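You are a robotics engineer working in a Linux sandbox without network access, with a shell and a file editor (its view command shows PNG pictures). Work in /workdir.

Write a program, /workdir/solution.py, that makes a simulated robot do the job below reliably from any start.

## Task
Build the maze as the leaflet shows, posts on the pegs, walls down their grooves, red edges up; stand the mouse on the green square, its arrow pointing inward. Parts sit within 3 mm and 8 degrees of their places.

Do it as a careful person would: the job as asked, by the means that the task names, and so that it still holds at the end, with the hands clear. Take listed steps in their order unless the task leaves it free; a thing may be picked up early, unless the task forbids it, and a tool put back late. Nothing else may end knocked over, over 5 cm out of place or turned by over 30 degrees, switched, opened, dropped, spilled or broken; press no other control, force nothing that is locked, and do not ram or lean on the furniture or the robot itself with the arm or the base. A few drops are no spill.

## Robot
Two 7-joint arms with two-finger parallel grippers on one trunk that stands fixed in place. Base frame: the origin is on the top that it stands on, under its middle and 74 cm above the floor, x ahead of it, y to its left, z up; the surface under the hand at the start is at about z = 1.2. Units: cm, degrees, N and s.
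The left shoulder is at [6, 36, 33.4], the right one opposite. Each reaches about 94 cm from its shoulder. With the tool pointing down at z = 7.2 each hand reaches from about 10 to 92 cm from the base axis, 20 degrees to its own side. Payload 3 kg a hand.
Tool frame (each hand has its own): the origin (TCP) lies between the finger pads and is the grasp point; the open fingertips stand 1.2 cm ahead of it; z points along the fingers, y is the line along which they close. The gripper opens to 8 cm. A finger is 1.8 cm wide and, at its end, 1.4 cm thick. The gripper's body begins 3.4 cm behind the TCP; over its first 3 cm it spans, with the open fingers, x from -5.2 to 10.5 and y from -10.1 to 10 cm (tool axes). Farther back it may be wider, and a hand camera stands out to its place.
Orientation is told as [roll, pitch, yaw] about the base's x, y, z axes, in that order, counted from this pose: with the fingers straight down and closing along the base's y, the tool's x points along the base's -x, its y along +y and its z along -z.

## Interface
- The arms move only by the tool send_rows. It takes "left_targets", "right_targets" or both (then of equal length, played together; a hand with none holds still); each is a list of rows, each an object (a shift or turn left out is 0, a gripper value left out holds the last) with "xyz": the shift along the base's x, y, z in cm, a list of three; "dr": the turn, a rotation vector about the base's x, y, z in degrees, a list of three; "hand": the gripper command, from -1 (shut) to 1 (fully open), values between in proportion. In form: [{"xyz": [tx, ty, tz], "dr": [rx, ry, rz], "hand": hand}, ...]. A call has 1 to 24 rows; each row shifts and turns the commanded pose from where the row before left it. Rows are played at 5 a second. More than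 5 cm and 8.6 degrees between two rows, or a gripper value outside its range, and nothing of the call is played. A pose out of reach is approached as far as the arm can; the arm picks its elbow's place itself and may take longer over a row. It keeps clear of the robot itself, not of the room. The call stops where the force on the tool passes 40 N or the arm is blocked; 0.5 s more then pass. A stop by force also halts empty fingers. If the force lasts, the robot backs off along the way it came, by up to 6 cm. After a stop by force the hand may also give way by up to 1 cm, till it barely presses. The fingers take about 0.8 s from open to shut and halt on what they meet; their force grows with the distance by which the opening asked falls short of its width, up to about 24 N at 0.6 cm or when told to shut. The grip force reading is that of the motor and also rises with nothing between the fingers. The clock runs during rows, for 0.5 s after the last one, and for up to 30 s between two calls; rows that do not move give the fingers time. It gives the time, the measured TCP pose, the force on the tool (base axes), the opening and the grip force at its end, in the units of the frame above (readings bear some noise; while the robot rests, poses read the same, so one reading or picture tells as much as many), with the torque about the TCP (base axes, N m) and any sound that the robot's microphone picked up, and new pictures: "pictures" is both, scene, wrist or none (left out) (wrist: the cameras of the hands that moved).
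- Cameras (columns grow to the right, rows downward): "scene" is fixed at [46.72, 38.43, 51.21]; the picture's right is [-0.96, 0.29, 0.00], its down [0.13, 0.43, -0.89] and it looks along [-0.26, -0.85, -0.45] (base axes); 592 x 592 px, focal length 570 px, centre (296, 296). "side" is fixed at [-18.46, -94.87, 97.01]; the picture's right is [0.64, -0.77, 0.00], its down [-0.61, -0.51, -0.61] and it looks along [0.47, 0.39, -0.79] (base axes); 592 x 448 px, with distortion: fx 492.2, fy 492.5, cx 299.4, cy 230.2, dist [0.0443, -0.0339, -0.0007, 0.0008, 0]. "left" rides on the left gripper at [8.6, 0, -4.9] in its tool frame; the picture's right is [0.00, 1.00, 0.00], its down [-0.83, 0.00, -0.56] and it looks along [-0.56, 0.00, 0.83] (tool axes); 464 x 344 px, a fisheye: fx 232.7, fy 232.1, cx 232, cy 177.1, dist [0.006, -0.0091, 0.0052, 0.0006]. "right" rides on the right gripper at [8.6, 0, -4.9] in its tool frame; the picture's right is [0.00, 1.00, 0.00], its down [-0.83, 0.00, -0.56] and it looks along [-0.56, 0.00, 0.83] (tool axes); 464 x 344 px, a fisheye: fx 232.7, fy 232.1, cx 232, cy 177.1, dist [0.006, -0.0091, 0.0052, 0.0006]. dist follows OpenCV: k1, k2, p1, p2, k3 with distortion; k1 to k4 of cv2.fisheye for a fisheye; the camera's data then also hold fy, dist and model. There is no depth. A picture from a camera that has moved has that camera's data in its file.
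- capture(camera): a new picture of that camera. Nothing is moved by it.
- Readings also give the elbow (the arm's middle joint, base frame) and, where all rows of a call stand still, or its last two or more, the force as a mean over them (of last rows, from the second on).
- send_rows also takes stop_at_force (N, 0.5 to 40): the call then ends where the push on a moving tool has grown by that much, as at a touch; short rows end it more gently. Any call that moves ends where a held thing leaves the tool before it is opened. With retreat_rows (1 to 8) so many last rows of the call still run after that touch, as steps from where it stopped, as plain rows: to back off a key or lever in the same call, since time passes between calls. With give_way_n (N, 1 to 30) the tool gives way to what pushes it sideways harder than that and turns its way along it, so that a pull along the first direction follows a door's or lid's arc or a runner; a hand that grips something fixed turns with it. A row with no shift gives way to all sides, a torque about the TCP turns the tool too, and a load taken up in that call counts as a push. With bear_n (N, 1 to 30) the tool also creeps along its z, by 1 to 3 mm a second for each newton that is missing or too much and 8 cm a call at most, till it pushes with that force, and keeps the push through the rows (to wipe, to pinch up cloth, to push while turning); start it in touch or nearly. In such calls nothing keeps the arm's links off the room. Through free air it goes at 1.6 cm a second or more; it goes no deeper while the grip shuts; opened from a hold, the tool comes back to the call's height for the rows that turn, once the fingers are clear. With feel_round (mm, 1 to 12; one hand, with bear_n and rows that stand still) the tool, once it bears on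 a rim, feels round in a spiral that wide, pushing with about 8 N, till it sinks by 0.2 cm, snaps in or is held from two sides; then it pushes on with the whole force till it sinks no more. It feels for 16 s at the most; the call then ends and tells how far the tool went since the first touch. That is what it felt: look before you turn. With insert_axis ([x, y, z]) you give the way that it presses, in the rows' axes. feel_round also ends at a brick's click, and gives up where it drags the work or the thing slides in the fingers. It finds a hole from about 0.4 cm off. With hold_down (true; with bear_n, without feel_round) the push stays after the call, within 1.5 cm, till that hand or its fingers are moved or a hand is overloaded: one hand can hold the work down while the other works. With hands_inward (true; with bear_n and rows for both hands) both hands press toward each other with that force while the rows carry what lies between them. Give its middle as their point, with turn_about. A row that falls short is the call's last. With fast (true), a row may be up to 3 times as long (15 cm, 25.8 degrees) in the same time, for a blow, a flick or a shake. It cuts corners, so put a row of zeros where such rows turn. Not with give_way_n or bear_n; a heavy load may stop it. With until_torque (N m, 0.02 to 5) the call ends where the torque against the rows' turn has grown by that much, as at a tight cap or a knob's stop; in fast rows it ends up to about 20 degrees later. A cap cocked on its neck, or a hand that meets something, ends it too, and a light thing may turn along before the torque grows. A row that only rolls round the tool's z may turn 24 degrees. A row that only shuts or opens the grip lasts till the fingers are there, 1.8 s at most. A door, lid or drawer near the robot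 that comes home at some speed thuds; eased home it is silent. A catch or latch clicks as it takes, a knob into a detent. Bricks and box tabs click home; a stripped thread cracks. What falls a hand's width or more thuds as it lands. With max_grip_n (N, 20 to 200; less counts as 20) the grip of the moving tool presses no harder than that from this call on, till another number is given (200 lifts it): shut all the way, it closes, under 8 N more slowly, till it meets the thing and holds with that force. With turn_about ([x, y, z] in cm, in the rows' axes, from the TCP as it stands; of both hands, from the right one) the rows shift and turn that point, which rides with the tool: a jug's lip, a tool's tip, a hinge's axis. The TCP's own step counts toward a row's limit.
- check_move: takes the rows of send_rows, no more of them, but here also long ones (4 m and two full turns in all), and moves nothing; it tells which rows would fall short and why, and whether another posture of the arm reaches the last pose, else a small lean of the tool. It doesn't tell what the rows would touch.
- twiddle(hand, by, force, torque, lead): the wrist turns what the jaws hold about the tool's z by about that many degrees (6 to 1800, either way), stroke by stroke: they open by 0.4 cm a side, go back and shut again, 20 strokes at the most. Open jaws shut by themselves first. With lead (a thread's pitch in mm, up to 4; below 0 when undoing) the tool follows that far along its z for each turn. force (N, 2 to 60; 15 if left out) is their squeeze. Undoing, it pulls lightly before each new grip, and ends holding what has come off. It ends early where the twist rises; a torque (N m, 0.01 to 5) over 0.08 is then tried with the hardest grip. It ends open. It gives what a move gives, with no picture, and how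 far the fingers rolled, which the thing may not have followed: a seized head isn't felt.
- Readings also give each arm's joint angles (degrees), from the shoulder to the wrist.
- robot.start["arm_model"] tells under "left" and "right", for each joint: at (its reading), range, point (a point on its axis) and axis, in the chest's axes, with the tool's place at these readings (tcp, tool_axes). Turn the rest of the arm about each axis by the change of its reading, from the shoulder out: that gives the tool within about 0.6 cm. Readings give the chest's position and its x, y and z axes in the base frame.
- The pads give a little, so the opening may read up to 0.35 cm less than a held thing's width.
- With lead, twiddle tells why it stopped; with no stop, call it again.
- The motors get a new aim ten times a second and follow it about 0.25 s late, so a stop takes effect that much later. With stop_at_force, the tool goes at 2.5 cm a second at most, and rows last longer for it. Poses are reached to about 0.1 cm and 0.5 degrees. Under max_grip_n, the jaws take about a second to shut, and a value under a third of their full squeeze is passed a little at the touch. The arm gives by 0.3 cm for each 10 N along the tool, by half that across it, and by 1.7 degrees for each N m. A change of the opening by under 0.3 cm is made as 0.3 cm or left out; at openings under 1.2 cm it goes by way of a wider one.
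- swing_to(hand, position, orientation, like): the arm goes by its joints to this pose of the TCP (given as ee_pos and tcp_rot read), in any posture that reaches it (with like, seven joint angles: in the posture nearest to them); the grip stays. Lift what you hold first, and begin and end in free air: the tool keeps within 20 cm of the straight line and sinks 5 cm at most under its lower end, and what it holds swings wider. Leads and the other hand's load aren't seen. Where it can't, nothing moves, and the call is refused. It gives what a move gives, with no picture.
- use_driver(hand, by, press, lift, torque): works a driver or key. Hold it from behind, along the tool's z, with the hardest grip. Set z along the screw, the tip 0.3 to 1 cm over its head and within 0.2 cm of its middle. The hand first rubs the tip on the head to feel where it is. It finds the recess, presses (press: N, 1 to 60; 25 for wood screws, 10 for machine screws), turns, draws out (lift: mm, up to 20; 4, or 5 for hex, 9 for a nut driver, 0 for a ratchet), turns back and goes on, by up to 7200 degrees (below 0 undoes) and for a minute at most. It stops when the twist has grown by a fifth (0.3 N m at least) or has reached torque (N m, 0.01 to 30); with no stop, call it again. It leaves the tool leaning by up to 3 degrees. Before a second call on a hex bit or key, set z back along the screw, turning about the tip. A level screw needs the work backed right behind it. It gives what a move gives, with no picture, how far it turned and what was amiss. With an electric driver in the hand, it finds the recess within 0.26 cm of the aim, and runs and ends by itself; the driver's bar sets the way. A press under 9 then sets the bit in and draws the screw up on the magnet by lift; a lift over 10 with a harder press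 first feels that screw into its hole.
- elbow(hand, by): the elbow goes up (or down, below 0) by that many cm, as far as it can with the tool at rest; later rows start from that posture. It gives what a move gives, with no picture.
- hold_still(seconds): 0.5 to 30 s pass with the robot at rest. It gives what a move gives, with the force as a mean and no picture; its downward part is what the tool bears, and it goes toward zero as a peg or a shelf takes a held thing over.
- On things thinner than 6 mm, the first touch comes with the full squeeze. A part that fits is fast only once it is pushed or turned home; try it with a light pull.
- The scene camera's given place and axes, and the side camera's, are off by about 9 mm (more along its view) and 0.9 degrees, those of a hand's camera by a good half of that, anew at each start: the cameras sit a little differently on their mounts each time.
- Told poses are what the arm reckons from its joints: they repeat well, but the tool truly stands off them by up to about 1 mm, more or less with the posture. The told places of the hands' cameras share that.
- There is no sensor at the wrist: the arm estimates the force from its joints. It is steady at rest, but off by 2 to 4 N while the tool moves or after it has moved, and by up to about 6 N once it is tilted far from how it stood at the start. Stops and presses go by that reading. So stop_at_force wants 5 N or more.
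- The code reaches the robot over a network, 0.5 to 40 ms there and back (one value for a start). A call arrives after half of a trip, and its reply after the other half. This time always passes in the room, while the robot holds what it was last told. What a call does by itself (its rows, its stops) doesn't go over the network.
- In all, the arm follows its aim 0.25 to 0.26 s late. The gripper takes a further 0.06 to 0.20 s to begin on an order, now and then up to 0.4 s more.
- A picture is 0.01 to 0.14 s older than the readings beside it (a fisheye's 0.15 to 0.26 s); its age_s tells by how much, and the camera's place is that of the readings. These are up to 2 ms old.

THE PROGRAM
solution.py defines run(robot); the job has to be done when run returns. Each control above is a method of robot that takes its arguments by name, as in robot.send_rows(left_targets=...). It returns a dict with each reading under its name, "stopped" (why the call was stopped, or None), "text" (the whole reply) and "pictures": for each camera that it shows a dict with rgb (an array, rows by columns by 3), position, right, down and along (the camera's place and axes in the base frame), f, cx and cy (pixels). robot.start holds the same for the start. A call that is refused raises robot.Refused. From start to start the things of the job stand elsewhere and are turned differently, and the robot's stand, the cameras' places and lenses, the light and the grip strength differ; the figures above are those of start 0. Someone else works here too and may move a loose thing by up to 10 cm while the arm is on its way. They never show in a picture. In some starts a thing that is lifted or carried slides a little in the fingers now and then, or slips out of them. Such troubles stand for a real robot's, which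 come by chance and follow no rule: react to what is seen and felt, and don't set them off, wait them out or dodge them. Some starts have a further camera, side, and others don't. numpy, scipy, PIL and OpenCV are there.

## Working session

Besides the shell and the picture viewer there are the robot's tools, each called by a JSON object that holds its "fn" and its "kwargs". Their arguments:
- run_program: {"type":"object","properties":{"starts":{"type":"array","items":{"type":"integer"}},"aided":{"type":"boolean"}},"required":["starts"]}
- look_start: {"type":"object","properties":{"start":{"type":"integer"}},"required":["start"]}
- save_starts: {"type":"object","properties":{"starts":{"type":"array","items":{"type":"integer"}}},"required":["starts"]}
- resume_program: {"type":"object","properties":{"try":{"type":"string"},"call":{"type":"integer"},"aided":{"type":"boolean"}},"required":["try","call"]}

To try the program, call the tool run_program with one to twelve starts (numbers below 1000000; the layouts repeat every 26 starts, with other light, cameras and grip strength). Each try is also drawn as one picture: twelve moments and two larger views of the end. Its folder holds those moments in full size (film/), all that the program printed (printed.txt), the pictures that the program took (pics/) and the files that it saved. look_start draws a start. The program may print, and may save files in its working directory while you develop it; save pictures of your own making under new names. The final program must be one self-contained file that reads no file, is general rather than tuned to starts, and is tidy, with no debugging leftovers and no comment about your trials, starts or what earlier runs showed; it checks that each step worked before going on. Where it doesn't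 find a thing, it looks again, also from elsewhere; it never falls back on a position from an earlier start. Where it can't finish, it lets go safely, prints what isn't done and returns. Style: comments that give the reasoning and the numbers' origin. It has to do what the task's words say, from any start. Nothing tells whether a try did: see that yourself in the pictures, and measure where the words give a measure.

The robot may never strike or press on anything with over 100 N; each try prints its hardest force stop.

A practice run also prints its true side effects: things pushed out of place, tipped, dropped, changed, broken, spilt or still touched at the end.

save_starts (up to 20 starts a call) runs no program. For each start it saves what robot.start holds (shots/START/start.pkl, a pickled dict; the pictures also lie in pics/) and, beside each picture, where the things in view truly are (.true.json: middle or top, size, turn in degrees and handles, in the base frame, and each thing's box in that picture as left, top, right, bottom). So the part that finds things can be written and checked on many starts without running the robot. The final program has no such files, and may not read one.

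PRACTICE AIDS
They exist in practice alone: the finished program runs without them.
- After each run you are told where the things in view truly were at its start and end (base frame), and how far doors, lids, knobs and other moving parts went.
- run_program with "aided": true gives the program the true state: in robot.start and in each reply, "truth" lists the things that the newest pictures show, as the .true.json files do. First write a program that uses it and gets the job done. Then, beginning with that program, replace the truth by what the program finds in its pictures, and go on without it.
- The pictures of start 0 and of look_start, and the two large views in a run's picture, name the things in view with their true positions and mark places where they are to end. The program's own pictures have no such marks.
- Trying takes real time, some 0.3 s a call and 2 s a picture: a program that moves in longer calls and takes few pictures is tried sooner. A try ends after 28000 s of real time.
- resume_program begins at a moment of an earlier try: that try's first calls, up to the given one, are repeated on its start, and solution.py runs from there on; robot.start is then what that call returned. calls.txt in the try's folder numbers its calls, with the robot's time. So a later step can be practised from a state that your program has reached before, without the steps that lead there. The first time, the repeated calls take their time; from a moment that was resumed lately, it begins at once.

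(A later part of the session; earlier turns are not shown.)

{"fn": "run_program", "kwargs": {"starts": [1074,1075,1076,1077,1078,1079,1080,1081,1082,1083,1084,1085]}}

```text
start 1074: the program ran to its end; ended at 656 s after 489 calls; force stops 0; side effects: none; picture: runs/046_start1074/film.png
truly, at the start (base frame, cm): maze post middle [51.2, -69.7, 1.8], turned 179.0 degrees; maze post middle [35.8, 5.9, 1.8], turned 21.0 degrees; maze post middle [8.2, -69.1, 1.8], turned 162.0 degrees; maze post middle [11.3, -6.2, 1.8], turned 3.0 degrees; maze post middle [33.8, -62.6, 1.8], turned -8.0 degrees; maze post middle [25.7, 3.6, 1.8], turned 153.0 degrees; maze wall middle [16.2, -22.2, 1.8], turned -79.0 degrees; maze wall middle [34.5, -84.4, 1.8], turned 170.0 degrees; maze wall middle [34.1, -7.8, 1.8], turned -142.0 degrees; maze wall middle [37.0, -75.0, 1.8], turned -140.0 degrees; maze wall middle [4.0, -18.5, 1.8], turned -94.0 degrees; maze wall middle [17.4, -47.5, 1.8], turned -42.0 degrees; maze wall middle [45.0, -2.0, 1.8], turned 99.0 degrees; maze wall middle [16.8, -62.3, 1.8], turned 169.0 degrees; maze wall middle [47.1, -11.2, 1.8], turned -31.0 degrees; robot mouse middle [60.8, -69.3, 1.1], turned 43.0 degrees
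truly, at the end (base frame, cm): maze post middle [31.6, -38.6, 3.0], turned -90.0 degrees; maze post middle [31.6, -29.0, 3.0], turned -92.0 degrees; maze post middle [41.2, -29.0, 3.0], turned -90.0 degrees; maze post middle [41.2, -48.2, 3.0], turned 0.0 degrees; maze post middle [41.2, -38.6, 3.0], turned -1.0 degrees; maze post middle [31.6, -48.2, 3.0], turned 90.0 degrees; maze wall middle [22.0, -33.8, 3.0], turned -90.0 degrees; maze wall middle [36.4, -38.6, 3.0], turned 180.0 degrees; maze wall middle [26.8, -29.0, 3.0], turned 180.0 degrees; maze wall middle [46.1, -48.2, 3.0], turned -180.0 degrees; maze wall middle [22.0, -53.0, 3.0], turned 90.0 degrees; maze wall middle [22.1, -43.4, 3.0], turned -90.0 degrees; maze wall middle [41.2, -43.4, 3.0], turned -90.0 degrees; maze wall middle [36.5, -29.1, 3.0], turned 180.0 degrees; maze wall middle [31.6, -53.0, 3.0], turned -90.0 degrees; robot mouse middle [26.8, -24.1, 2.3], turned -90.0 degrees

start 1075: the program ran to its end; ended at 636 s after 487 calls; force stops 0; side effects: none; picture: runs/046_start1075/film.png
truly, at the start (base frame, cm): maze post middle [32.3, -38.1, 1.8], turned 38.0 degrees; maze post middle [32.5, 30.9, 1.8], turned 31.0 degrees; maze post middle [34.9, -32.3, 1.8], turned -77.0 degrees; maze post middle [34.2, 42.7, 1.8], turned -129.0 degrees; maze post middle [29.9, -27.4, 1.8], turned 157.0 degrees; maze post middle [14.9, 20.7, 1.8], turned -174.0 degrees; maze wall middle [39.9, 49.3, 1.8], turned -54.0 degrees; maze wall middle [37.7, -26.8, 1.8], turned -172.0 degrees; maze wall middle [21.1, 41.5, 1.8], turned 172.0 degrees; maze wall middle [32.1, -21.6, 1.8], turned 167.0 degrees; maze wall middle [40.1, 36.5, 1.8], turned -166.0 degrees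; maze wall middle [50.8, -39.7, 1.8], turned 82.0 degrees; maze wall middle [64.4, 28.3, 1.8], turned 69.0 degrees; maze wall middle [36.6, -43.6, 1.8], turned -95.0 degrees; maze wall middle [32.1, 26.0, 1.8], turned 172.0 degrees; robot mouse middle [12.3, -18.3, 1.1], turned 88.0 degrees
truly, at the end (base frame, cm): maze post middle [41.2, 11.0, 3.0], turned 85.0 degrees; maze post middle [31.6, 11.0, 3.0], turned 0.0 degrees; maze post middle [31.6, 1.4, 3.0], turned 0.0 degrees; maze post middle [41.2, 1.4, 3.0], turned 90.0 degrees; maze post middle [41.2, -8.2, 3.0], turned -180.0 degrees; maze post middle [31.6, -8.2, 3.0], turned -85.0 degrees; maze wall middle [22.0, -13.0, 3.0], turned 90.0 degrees; maze wall middle [46.0, -8.2, 3.0], turned -180.0 degrees; maze wall middle [22.0, 6.2, 3.0], turned 90.0 degrees; maze wall middle [36.3, 11.1, 3.0], turned -180.0 degrees; maze wall middle [26.8, 11.0, 3.0], turned 0.0 degrees; maze wall middle [36.3, 1.4, 3.0], turned 0.0 degrees; maze wall middle [22.0, -3.4, 3.0], turned 90.0 degrees; maze wall middle [31.7, -13.1, 3.0], turned 89.0 degrees; maze wall middle [41.2, -3.4, 3.0], turned -90.0 degrees; robot mouse middle [26.8, 15.8, 2.3], turned -90.0 degrees

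start 1076: the program ran to its end; ended at 663 s after 499 calls; force stops 0; side effects: none; picture: runs/046_start1076/film.png
truly, at the start (base frame, cm): maze post middle [52.2, -78.1, 1.8], turned -73.0 degrees; maze post middle [16.6, -49.3, 1.8], turned -116.0 degrees; maze post middle [9.5, -66.7, 1.8], turned 4.0 degrees; maze post middle [46.3, -3.6, 1.8], turned -52.0 degrees; maze post middle [13.0, -71.6, 1.8], turned 107.0 degrees; maze post middle [48.9, -13.6, 1.8], turned 159.0 degrees; maze wall middle [19.2, -24.3, 1.8], turned -23.0 degrees; maze wall middle [42.4, -79.8, 1.8], turned 100.0 degrees; maze wall middle [33.0, -22.3, 1.8], turned -37.0 degrees; maze wall middle [12.9, -82.0, 1.8], turned 134.0 degrees; maze wall middle [32.6, -11.6, 1.8], turned -166.0 degrees; maze wall middle [60.8, -75.4, 1.8], turned 59.0 degrees; maze wall middle [44.4, -25.2, 1.8], turned -164.0 degrees; maze wall middle [23.3, -87.5, 1.8], turned 43.0 degrees; maze wall middle [42.7, -12.5, 1.8], turned 120.0 degrees; robot mouse middle [33.0, -82.5, 1.1], turned -28.0 degrees
truly, at the end (base frame, cm): maze post middle [31.6, -39.0, 3.0], turned -1.0 degrees; maze post middle [41.2, -58.2, 3.0], turned 178.0 degrees; maze post middle [41.2, -48.6, 3.0], turned 94.0 degrees; maze post middle [31.6, -48.6, 3.0], turned -90.0 degrees; maze post middle [41.2, -39.0, 3.0], turned -88.0 degrees; maze post middle [31.6, -58.2, 3.0], turned 0.0 degrees; maze wall middle [22.0, -63.0, 3.0], turned -90.0 degrees; maze wall middle [36.4, -48.6, 3.0], turned -180.0 degrees; maze wall middle [22.0, -43.8, 3.0], turned -90.0 degrees; maze wall middle [46.1, -58.2, 3.0], turned 180.0 degrees; maze wall middle [31.7, -63.0, 3.0], turned 90.0 degrees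; maze wall middle [22.0, -53.4, 3.0], turned 90.0 degrees; maze wall middle [36.4, -39.1, 3.0], turned -180.0 degrees; maze wall middle [41.3, -53.4, 3.0], turned -90.0 degrees; maze wall middle [26.8, -39.0, 3.0], turned 0.0 degrees; robot mouse middle [26.7, -34.3, 2.3], turned -90.0 degrees

start 1077: the program ran to its end; ended at 786 s after 559 calls; force stops 0; side effects: none; picture: runs/046_start1077/film.png
truly, at the start (base frame, cm): maze post middle [39.4, -32.1, 1.8], turned 148.0 degrees; maze post middle [34.0, 32.2, 1.8], turned 27.0 degrees; maze post middle [16.9, -30.7, 1.8], turned -3.0 degrees; maze post middle [48.6, 37.2, 1.8], turned 15.0 degrees; maze post middle [39.7, -37.7, 1.8], turned 51.0 degrees; maze post middle [29.6, 35.5, 1.8], turned -137.0 degrees; maze wall middle [39.3, 33.9, 1.8], turned 107.0 degrees; maze wall middle [52.5, -37.7, 1.8], turned 8.0 degrees; maze wall middle [16.6, 28.5, 1.8], turned 76.0 degrees; maze wall middle [12.2, -16.6, 1.8], turned -101.0 degrees; maze wall middle [47.0, 28.7, 1.8], turned -94.0 degrees; maze wall middle [31.3, -26.6, 1.8], turned -94.0 degrees; maze wall middle [11.1, 13.3, 1.8], turned 50.0 degrees; maze wall middle [45.7, -27.1, 1.8], turned 91.0 degrees; maze wall middle [57.0, 28.0, 1.8], turned -93.0 degrees; robot mouse middle [41.5, -44.1, 1.1], turned -132.0 degrees
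truly, at the end (base frame, cm): maze post middle [31.6, 1.4, 3.0], turned -180.0 degrees; maze post middle [31.6, 11.0, 3.0], turned 0.0 degrees; maze post middle [41.2, 1.4, 3.0], turned 90.0 degrees; maze post middle [41.2, 11.0, 3.0], turned 90.0 degrees; maze post middle [31.6, -8.2, 3.0], turned 0.0 degrees; maze post middle [41.2, -8.2, 3.0], turned -90.0 degrees; maze wall middle [26.8, 11.0, 3.0], turned 180.0 degrees; maze wall middle [31.6, -12.9, 3.0], turned 90.0 degrees; maze wall middle [22.0, -3.5, 3.0], turned -90.0 degrees; maze wall middle [22.0, -13.0, 3.0], turned 90.0 degrees; maze wall middle [46.1, -8.2, 3.0], turned -180.0 degrees; maze wall middle [41.3, -3.4, 3.0], turned -90.0 degrees; maze wall middle [36.4, 11.1, 3.0], turned 0.0 degrees; maze wall middle [36.5, 1.4, 3.0], turned -180.0 degrees; maze wall middle [22.1, 6.2, 3.0], turned 90.0 degrees; robot mouse middle [26.7, 15.9, 2.3], turned -90.0 degrees
Searching: a mouse slipped out of the fingers.

start 1078: the program ran to its end; ended at 633 s after 486 calls; force stops 0; side effects: none; picture: runs/046_start1078/film.png
truly, at the start (base frame, cm): maze post middle [22.5, -52.2, 1.8], turned -88.0 degrees; maze post middle [16.6, -6.0, 1.8], turned 12.0 degrees; maze post middle [41.7, -61.9, 1.8], turned 117.0 degrees; maze post middle [34.7, 2.8, 1.8], turned -9.0 degrees; maze post middle [43.8, -55.6, 1.8], turned -111.0 degrees; maze post middle [24.8, 8.6, 1.8], turned 149.0 degrees; maze wall middle [9.1, 11.9, 1.8], turned -130.0 degrees; maze wall middle [58.5, -54.1, 1.8], turned 31.0 degrees; maze wall middle [12.7, 1.2, 1.8], turned 130.0 degrees; maze wall middle [15.7, -54.0, 1.8], turned -15.0 degrees; maze wall middle [27.1, -0.1, 1.8],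 turned -105.0 degrees; maze wall middle [14.9, -63.0, 1.8], turned 63.0 degrees; maze wall middle [53.0, 2.6, 1.8], turned 20.0 degrees; maze wall middle [51.8, -66.9, 1.8], turned 21.0 degrees; maze wall middle [48.5, -2.6, 1.8], turned -175.0 degrees; robot mouse middle [28.9, -68.9, 1.1], turned -5.0 degrees
truly, at the end (base frame, cm): maze post middle [41.2, -19.0, 3.0], turned -4.0 degrees; maze post middle [41.2, -28.6, 3.0], turned 2.0 degrees; maze post middle [31.6, -19.0, 3.0], turned -180.0 degrees; maze post middle [31.6, -28.6, 3.0], turned -90.0 degrees; maze post middle [41.2, -38.2, 3.0], turned 89.0 degrees; maze post middle [31.6, -38.2, 3.0], turned 90.0 degrees; maze wall middle [26.8, -19.0, 3.0], turned 180.0 degrees; maze wall middle [36.3, -18.9, 3.0], turned -180.0 degrees; maze wall middle [22.1, -23.8, 3.0], turned -90.0 degrees; maze wall middle [22.0, -43.0, 3.0], turned -90.0 degrees; maze wall middle [46.0, -38.2, 3.0], turned -180.0 degrees; maze wall middle [31.7, -43.0, 3.0], turned 90.0 degrees; maze wall middle [22.0, -33.4, 3.0], turned 90.0 degrees; maze wall middle [36.4, -28.6, 3.0], turned 0.0 degrees; maze wall middle [41.3, -33.3, 3.0], turned 90.0 degrees; robot mouse middle [26.8, -14.2, 2.3], turned -90.0 degrees

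start 1079: the program ran to its end; ended at 727 s after 540 calls; force stops 0; side effects: none; picture: runs/046_start1079/film.png
truly, at the start (base frame, cm): maze post middle [56.8, -46.6, 1.8], turned -58.0 degrees; maze post middle [8.8, 7.2, 1.8], turned 137.0 degrees; maze post middle [37.4, -42.2, 1.8], turned 49.0 degrees; maze post middle [38.2, 6.9, 1.8], turned -7.0 degrees; maze post middle [47.9, -45.4, 1.8], turned -101.0 degrees; maze post middle [21.2, 7.4, 1.8], turned -118.0 degrees; maze wall middle [47.0, 12.5, 1.8], turned 40.0 degrees; maze wall middle [28.4, -56.3, 1.8], turned 140.0 degrees; maze wall middle [10.6, 14.1, 1.8], turned 164.0 degrees; maze wall middle [12.7, -65.0, 1.8], turned -171.0 degrees; maze wall middle [41.4, 24.3, 1.8], turned -53.0 degrees; maze wall middle [9.0, -50.5, 1.8], turned 162.0 degrees; maze wall middle [33.9, 15.5, 1.8], turned -88.0 degrees; maze wall middle [50.6, -56.7, 1.8], turned 136.0 degrees; maze wall middle [26.3, 11.9, 1.8], turned 79.0 degrees; robot mouse middle [36.5, -66.1, 1.1], turned 175.0 degrees
truly, at the end (base frame, cm): maze post middle [41.2, -9.0, 3.0], turned 0.0 degrees; maze post middle [41.2, -18.6, 3.0], turned 90.0 degrees; maze post middle [31.6, -9.0, 3.0], turned 89.0 degrees; maze post middle [31.6, -28.2, 3.0], turned -90.0 degrees; maze post middle [41.2, -28.2, 3.0], turned -2.0 degrees; maze post middle [31.6, -18.6, 3.0], turned -180.0 degrees; maze wall middle [36.5, -18.6, 3.0], turned 180.0 degrees; maze wall middle [36.5, -9.0, 3.0], turned 180.0 degrees; maze wall middle [22.0, -32.9, 3.0], turned -91.0 degrees; maze wall middle [22.0, -23.4, 3.0], turned -90.0 degrees; maze wall middle [31.7, -33.0, 3.0], turned -90.0 degrees; maze wall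 middle [22.0, -13.8, 3.0], turned -90.0 degrees; maze wall middle [41.2, -23.4, 3.0], turned -90.0 degrees; maze wall middle [26.7, -8.9, 3.0], turned -180.0 degrees; maze wall middle [46.0, -28.2, 3.0], turned 180.0 degrees; robot mouse middle [26.8, -4.2, 2.3], turned -90.0 degrees
Trying again: the post has been moved.
Searching: a wall slipped out of the fingers.

start 1080: the program ran to its end; ended at 730 s after 526 calls; force stops 0; side effects: none; picture: runs/046_start1080/film.png
truly, at the start (base frame, cm): maze post middle [36.0, -80.8, 1.8], turned -68.0 degrees; maze post middle [26.2, 1.1, 1.8], turned 53.0 degrees; maze post middle [32.4, -62.7, 1.8], turned -133.0 degrees; maze post middle [11.0, -25.2, 1.8], turned -166.0 degrees; maze post middle [38.8, -88.0, 1.8], turned -127.0 degrees; maze post middle [13.3, -15.1, 1.8], turned -154.0 degrees; maze wall middle [19.3, -10.0, 1.8], turned -107.0 degrees; maze wall middle [6.3, -72.9, 1.8], turned -62.0 degrees; maze wall middle [11.1, 4.1, 1.8], turned 11.0 degrees; maze wall middle [17.3, -74.9, 1.8], turned 137.0 degrees; maze wall middle [51.1, -3.2, 1.8], turned -151.0 degrees; maze wall middle [55.1, -72.7, 1.8], turned -31.0 degrees; maze wall middle [35.0, -3.8, 1.8], turned -32.0 degrees; maze wall middle [24.3, -73.3, 1.8], turned 100.0 degrees; maze wall middle [44.3, -11.9, 1.8], turned -117.0 degrees; robot mouse middle [15.8, -59.7, 1.1], turned -20.0 degrees
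truly, at the end (base frame, cm): maze post middle [31.6, -38.6, 3.0], turned 0.0 degrees; maze post middle [31.6, -48.2, 3.0], turned 0.0 degrees; maze post middle [41.2, -38.6, 3.0], turned 180.0 degrees; maze post middle [41.2, -48.2, 3.0], turned -180.0 degrees; maze post middle [31.6, -29.0, 3.0], turned 175.0 degrees; maze post middle [41.2, -29.0, 3.0], turned -89.0 degrees; maze wall middle [22.0, -33.8, 3.0], turned -90.0 degrees; maze wall middle [22.0, -43.5, 3.0], turned -90.0 degrees; maze wall middle [22.0, -53.0, 3.0], turned -90.0 degrees; maze wall middle [36.5, -29.1, 3.0], turned 180.0 degrees; maze wall middle [41.2, -43.4, 3.0], turned 89.0 degrees; maze wall middle [36.5, -38.6, 3.0], turned 0.0 degrees; maze wall middle [26.8, -29.0, 3.0], turned 0.0 degrees; maze wall middle [31.6, -53.1, 3.0], turned 90.0 degrees; maze wall middle [46.0, -48.2, 3.0], turned 180.0 degrees; robot mouse middle [26.7, -24.2, 2.3], turned -90.0 degrees

start 1081: the program ran to its end; ended at 983 s after 665 calls; force stops 0; side effects: none; picture: runs/046_start1081/film.png
truly, at the start (base frame, cm): maze post middle [27.2, -52.5, 1.8], turned 139.0 degrees; maze post middle [58.0, 0.4, 1.8], turned -37.0 degrees; maze post middle [21.1, -57.2, 1.8], turned 23.0 degrees; maze post middle [39.9, 11.9, 1.8], turned -61.0 degrees; maze post middle [36.3, -52.0, 1.8], turned 134.0 degrees; maze post middle [28.8, 16.2, 1.8], turned 97.0 degrees; maze wall middle [8.8, -11.7, 1.8], turned -39.0 degrees; maze wall middle [58.0, -57.3, 1.8], turned 85.0 degrees; maze wall middle [23.4, 3.6, 1.8], turned 106.0 degrees; maze wall middle [50.2, -70.1, 1.8], turned -149.0 degrees; maze wall middle [44.6, 1.2, 1.8], turned -81.0 degrees; maze wall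 middle [11.4, -62.9, 1.8], turned 117.0 degrees; maze wall middle [59.3, 8.7, 1.8], turned 155.0 degrees; maze wall middle [30.7, -58.5, 1.8], turned -2.0 degrees; maze wall middle [31.5, 2.8, 1.8], turned -4.0 degrees; robot mouse middle [21.2, -79.2, 1.1], turned 93.0 degrees
truly, at the end (base frame, cm): maze post middle [41.2, -19.0, 3.0], turned 90.0 degrees; maze post middle [41.2, -38.2, 3.0], turned 95.0 degrees; maze post middle [41.2, -28.6, 3.0], turned 89.0 degrees; maze post middle [31.6, -38.2, 3.0], turned -90.0 degrees; maze post middle [31.6, -19.0, 3.0], turned -180.0 degrees; maze post middle [31.6, -28.6, 3.0], turned 0.0 degrees; maze wall middle [22.0, -33.4, 3.0], turned 90.0 degrees; maze wall middle [22.0, -42.9, 3.0], turned 90.0 degrees; maze wall middle [36.5, -19.0, 3.0], turned -180.0 degrees; maze wall middle [46.1, -38.1, 3.0], turned 180.0 degrees; maze wall middle [31.6, -43.0, 3.0], turned 90.0 degrees; maze wall middle [22.0, -23.8, 3.0], turned -90.0 degrees; maze wall middle [36.4, -28.6, 3.0], turned 180.0 degrees; maze wall middle [41.2, -33.3, 3.0], turned 90.0 degrees; maze wall middle [26.8, -19.1, 3.0], turned 0.0 degrees; robot mouse middle [26.8, -14.2, 2.3], turned -90.0 degrees
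Searching: a post slipped out of the fingers.
Searching: a post slipped out of the fingers.
Searching: a post slipped out of the fingers.

start 1082: the program ran to its end; ended at 743 s after 541 calls; force stops 0; side effects: none; picture: runs/046_start1082/film.png
truly, at the start (base frame, cm): maze post middle [12.3, -3.7, 1.8], turned -129.0 degrees; maze post middle [38.9, 41.8, 1.8], turned 137.0 degrees; maze post middle [56.1, -25.2, 1.8], turned -89.0 degrees; maze post middle [39.1, 25.6, 1.8], turned 106.0 degrees; maze post middle [51.6, -45.5, 1.8], turned 178.0 degrees; maze post middle [24.2, 28.1, 1.8], turned -168.0 degrees; maze wall middle [47.4, 42.9, 1.8], turned 131.0 degrees; maze wall middle [20.6, -19.8, 1.8], turned -173.0 degrees; maze wall middle [14.1, 18.9, 1.8], turned -97.0 degrees; maze wall middle [26.0, -43.9, 1.8], turned 65.0 degrees; maze wall middle [16.8, 35.0, 1.8], turned -98.0 degrees; maze wall middle [21.5, -29.4, 1.8], turned -50.0 degrees; maze wall middle [46.2, 23.8, 1.8], turned 158.0 degrees; maze wall middle [40.7, -28.4, 1.8], turned -68.0 degrees; maze wall middle [6.5, 15.3, 1.8], turned 12.0 degrees; robot mouse middle [34.2, -28.7, 1.1], turned 8.0 degrees
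truly, at the end (base frame, cm): maze post middle [41.2, 1.4, 3.0], turned -180.0 degrees; maze post middle [41.2, 11.0, 3.0], turned 0.0 degrees; maze post middle [41.2, -8.2, 3.0], turned 90.0 degrees; maze post middle [31.6, 11.0, 3.0], turned 90.0 degrees; maze post middle [31.6, -8.2, 3.0], turned -90.0 degrees; maze post middle [31.6, 1.4, 3.0], turned 176.0 degrees; maze wall middle [26.9, 11.0, 3.0], turned -180.0 degrees; maze wall middle [31.6, -13.1, 3.0], turned -90.0 degrees; maze wall middle [36.4, 1.4, 3.0], turned -180.0 degrees; maze wall middle [36.5, 11.0, 3.0], turned -180.0 degrees; maze wall middle [22.0, -3.4, 3.0], turned 90.0 degrees; maze wall middle [22.0, -13.0, 3.0], turned 90.0 degrees; maze wall middle [46.0, -8.2, 3.0], turned -180.0 degrees; maze wall middle [41.2, -3.3, 3.0], turned -90.0 degrees; maze wall middle [22.0, 6.2, 3.0], turned -90.0 degrees; robot mouse middle [26.7, 15.7, 2.2], turned -90.0 degrees
Searching: a post slipped out of the fingers.
Searching: a wall slipped out of the fingers.

start 1083: the program ran to its end; ended at 702 s after 521 calls; force stops 0; side effects: none; picture: runs/046_start1083/film.png
truly, at the start (base frame, cm): maze post middle [37.2, -57.0, 1.8], turned -76.0 degrees; maze post middle [26.1, 16.0, 1.8], turned -33.0 degrees; maze post middle [46.0, -56.6, 1.8], turned -85.0 degrees; maze post middle [17.3, -12.3, 1.8], turned -71.0 degrees; maze post middle [25.3, -53.7, 1.8], turned -54.0 degrees; maze post middle [11.9, -3.4, 1.8], turned 63.0 degrees; maze wall middle [17.2, 16.6, 1.8], turned 160.0 degrees; maze wall middle [57.8, -56.7, 1.8], turned 17.0 degrees; maze wall middle [31.7, 3.1, 1.8], turned 14.0 degrees; maze wall middle [35.4, -46.1, 1.8], turned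 90.0 degrees; maze wall middle [15.9, 27.1, 1.8], turned 8.0 degrees; maze wall middle [31.9, -68.7, 1.8], turned -118.0 degrees; maze wall middle [8.9, 9.7, 1.8], turned -169.0 degrees; maze wall middle [48.4, -49.0, 1.8], turned 125.0 degrees; maze wall middle [46.4, 23.2, 1.8], turned -136.0 degrees; robot mouse middle [19.1, -60.2, 1.1], turned 53.0 degrees
truly, at the end (base frame, cm): maze post middle [41.2, -28.2, 3.0], turned -90.0 degrees; maze post middle [31.6, -28.2, 3.0], turned -90.0 degrees; maze post middle [31.6, -18.6, 3.0], turned -95.0 degrees; maze post middle [41.2, -18.6, 3.0], turned 180.0 degrees; maze post middle [31.6, -9.0, 3.0], turned 0.0 degrees; maze post middle [41.2, -9.0, 3.0], turned 89.0 degrees; maze wall middle [46.1, -28.2, 3.0], turned 0.0 degrees; maze wall middle [41.2, -23.3, 3.0], turned 90.0 degrees; maze wall middle [22.0, -13.8, 3.0], turned 90.0 degrees; maze wall middle [36.4, -9.0, 3.0], turned -180.0 degrees; maze wall middle [22.0, -23.5, 3.0], turned 90.0 degrees; maze wall middle [26.9, -9.0, 3.0], turned 0.0 degrees; maze wall middle [22.0, -33.0, 3.0], turned -90.0 degrees; maze wall middle [31.6, -32.9, 3.0], turned 90.0 degrees; maze wall middle [36.5, -18.7, 3.0], turned 1.0 degrees; robot mouse middle [26.8, -4.2, 2.3], turned -90.0 degrees

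start 1084: the program ran to its end; ended at 731 s after 531 calls; force stops 0; side effects: none; picture: runs/046_start1084/film.png
truly, at the start (base frame, cm): maze post middle [32.5, -95.4, 1.8], turned -40.0 degrees; maze post middle [24.4, -1.1, 1.8], turned 82.0 degrees; maze post middle [6.6, -54.7, 1.8], turned -41.0 degrees; maze post middle [30.7, -7.9, 1.8], turned 160.0 degrees; maze post middle [25.3, -86.1, 1.8], turned 9.0 degrees; maze post middle [54.0, -18.5, 1.8], turned -71.0 degrees; maze wall middle [31.3, -13.4, 1.8], turned 149.0 degrees; maze wall middle [15.0, -79.4, 1.8], turned 158.0 degrees; maze wall middle [21.0, -14.7, 1.8], turned -151.0 degrees; maze wall middle [11.4, -85.0, 1.8], turned 21.0 degrees; maze wall middle [4.9, -20.5, 1.8], turned 31.0 degrees; maze wall middle [34.4, -83.2, 1.8], turned 125.0 degrees; maze wall middle [36.1, -24.0, 1.8], turned -160.0 degrees; maze wall middle [48.8, -79.4, 1.8], turned 81.0 degrees; maze wall middle [44.2, -19.2, 1.8], turned -92.0 degrees; robot mouse middle [26.2, -76.9, 1.1], turned -144.0 degrees
truly, at the end (base frame, cm): maze post middle [31.6, -48.6, 3.0], turned -90.0 degrees; maze post middle [41.2, -39.0, 3.0], turned -177.0 degrees; maze post middle [41.2, -58.2, 3.0], turned -90.0 degrees; maze post middle [41.2, -48.6, 3.0], turned -90.0 degrees; maze post middle [31.6, -39.0, 3.0], turned 90.0 degrees; maze post middle [31.6, -58.2, 3.0], turned 0.0 degrees; maze wall middle [31.6, -63.0, 3.0], turned 90.0 degrees; maze wall middle [22.0, -63.0, 3.0], turned -90.0 degrees; maze wall middle [22.0, -43.8, 3.0], turned 90.0 degrees; maze wall middle [46.1, -58.2, 3.0], turned 180.0 degrees; maze wall middle [22.0, -53.5, 3.0], turned -90.0 degrees;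 maze wall middle [41.2, -53.4, 3.0], turned 90.0 degrees; maze wall middle [36.4, -39.0, 3.0], turned 180.0 degrees; maze wall middle [36.4, -48.6, 3.0], turned -180.0 degrees; maze wall middle [26.9, -39.0, 3.0], turned 180.0 degrees; robot mouse middle [26.8, -34.2, 2.3], turned -90.0 degrees
Searching: a wall slipped out of the fingers.

start 1085: the program ran to its end; ended at 728 s after 517 calls; force stops 0; side effects: none; picture: runs/046_start1085/film.png
truly, at the start (base frame, cm): maze post middle [18.3, -61.5, 1.8], turned 24.0 degrees; maze post middle [21.1, -4.4, 1.8], turned 58.0 degrees; maze post middle [36.3, -76.4, 1.8], turned 12.0 degrees; maze post middle [10.5, -15.2, 1.8], turned 46.0 degrees; maze post middle [24.4, -73.4, 1.8], turned -80.0 degrees; maze post middle [17.5, -13.1, 1.8], turned 71.0 degrees; maze wall middle [26.0, 17.2, 1.8], turned 130.0 degrees; maze wall middle [18.8, -31.9, 1.8], turned -109.0 degrees; maze wall middle [29.9, -0.6, 1.8], turned -124.0 degrees; maze wall middle [49.3, -60.0, 1.8], turned -95.0 degrees; maze wall middle [4.0, 6.9, 1.8], turned -178.0 degrees; maze wall middle [34.0, -63.6, 1.8], turned 35.0 degrees; maze wall middle [51.3, -1.1, 1.8], turned 51.0 degrees; maze wall middle [20.6, -68.0, 1.8], turned -5.0 degrees; maze wall middle [41.4, 5.2, 1.8], turned 34.0 degrees; robot mouse middle [12.5, -59.1, 1.1], turned 3.0 degrees
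truly, at the end (base frame, cm): maze post middle [41.2, -38.2, 3.0], turned 88.0 degrees; maze post middle [31.6, -38.2, 3.0], turned 0.0 degrees; maze post middle [31.6, -19.0, 3.0], turned -90.0 degrees; maze post middle [41.2, -19.0, 3.0], turned -5.0 degrees; maze post middle [31.6, -28.6, 3.0], turned -93.0 degrees; maze post middle [41.2, -28.6, 3.0], turned 5.0 degrees; maze wall middle [46.0, -38.3, 3.0], turned 0.0 degrees; maze wall middle [22.0, -23.8, 3.0], turned 90.0 degrees; maze wall middle [41.3, -33.5, 3.0], turned -91.0 degrees; maze wall middle [26.8, -19.0, 3.0], turned 0.0 degrees; maze wall middle [22.0, -42.9, 3.0], turned 90.0 degrees; maze wall middle [36.4, -18.9, 3.0], turned 0.0 degrees; maze wall middle [31.6, -43.0, 3.0], turned -90.0 degrees; maze wall middle [22.0, -33.3, 3.0], turned 90.0 degrees; maze wall middle [36.4, -28.7, 3.0], turned 0.0 degrees; robot mouse middle [26.9, -14.2, 2.3], turned -90.0 degrees
```

```bash
cd /workdir && cp solution.py dev/final_046.py && ls runs/046_start1082/film | tail -4; ls runs/046_start1082/pics | sort -n | tail -4; cat dev/show.py
```

```text
08_410s.png
09_568s.png
10_639s.png
11_743s.png
582_left.json
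582_left.png
591_left.json
591_left.png
import sys,pickle,numpy as np,cv2
from PIL import Image
# show.py out scale cols flip files...
out,sc,cols,flip=sys.argv[1],float(sys.argv[2]),int(sys.argv[3]),int(sys.argv[4])
ims=[]
for f in sys.argv[5:]:
    crop=None
    if '@' in f: f,c=f.split('@'); crop=[int(x) for x in c.split(',')]
    if f.endswith('.pkl'):
        d=pickle.load(open(f,'rb')); im=d['pic']['rgb'] if 'pic' in d else d['rgb']
    else: im=np.array(Image.open(f).convert('RGB'))
    if crop: im=im[crop[1]:crop[3],crop[0]:crop[2]]
    if flip: im=im[::-1,::-1]
    im=cv2.resize(np.ascontiguousarray(im),None,fx=sc,fy=sc,interpolation=cv2.INTER_CUBIC)
    cv2.putText(im,f.split('/')[-1][:-4],(3,14),cv2.FONT_HERSHEY_SIMPLEX,0.5,(0,255,255),1)
    ims.append(im)
h=max(x.shape[0] for x in ims); w=max(x.shape[1] for x in ims)
rows=-(-len(ims)//cols)
M=np.zeros((h*rows,w*cols,3),np.uint8)
for j,x in enumerate(ims): M[(j//cols)*h:(j//cols)*h+x.shape[0],(j%cols)*w:(j%cols)*w+x.shape[1]]=x
Image.fromarray(M).save(out)
```

View /workdir/runs/046_start1081/film.png

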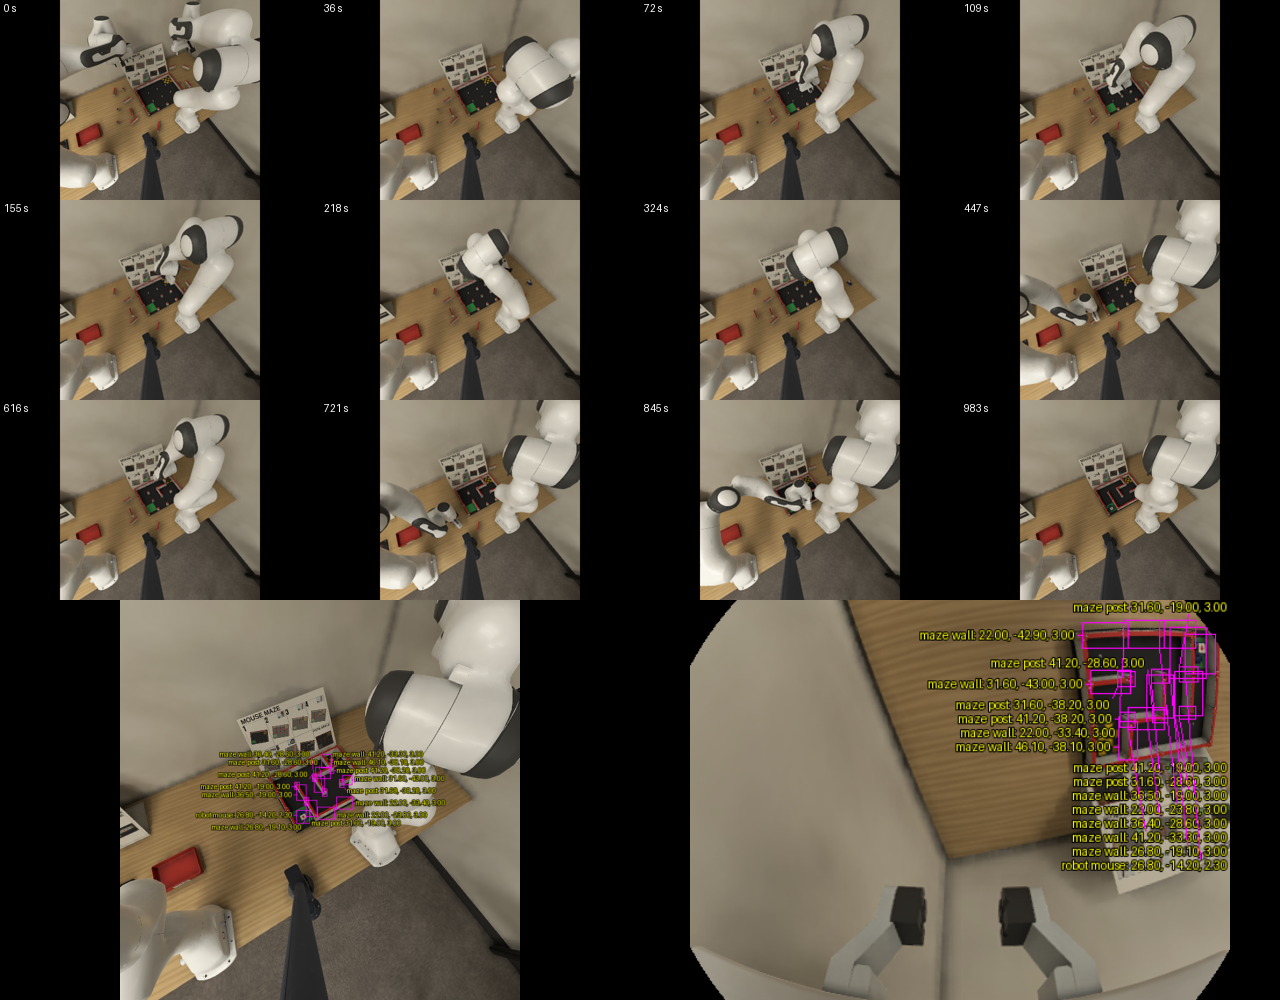

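```bash
cd /workdir && python dev/show.py /tmp/a.png 1.4 2 0 runs/046_start1082/pics/582_left.png runs/046_start1082/pics/591_left.png
```

```text
(no output)
```

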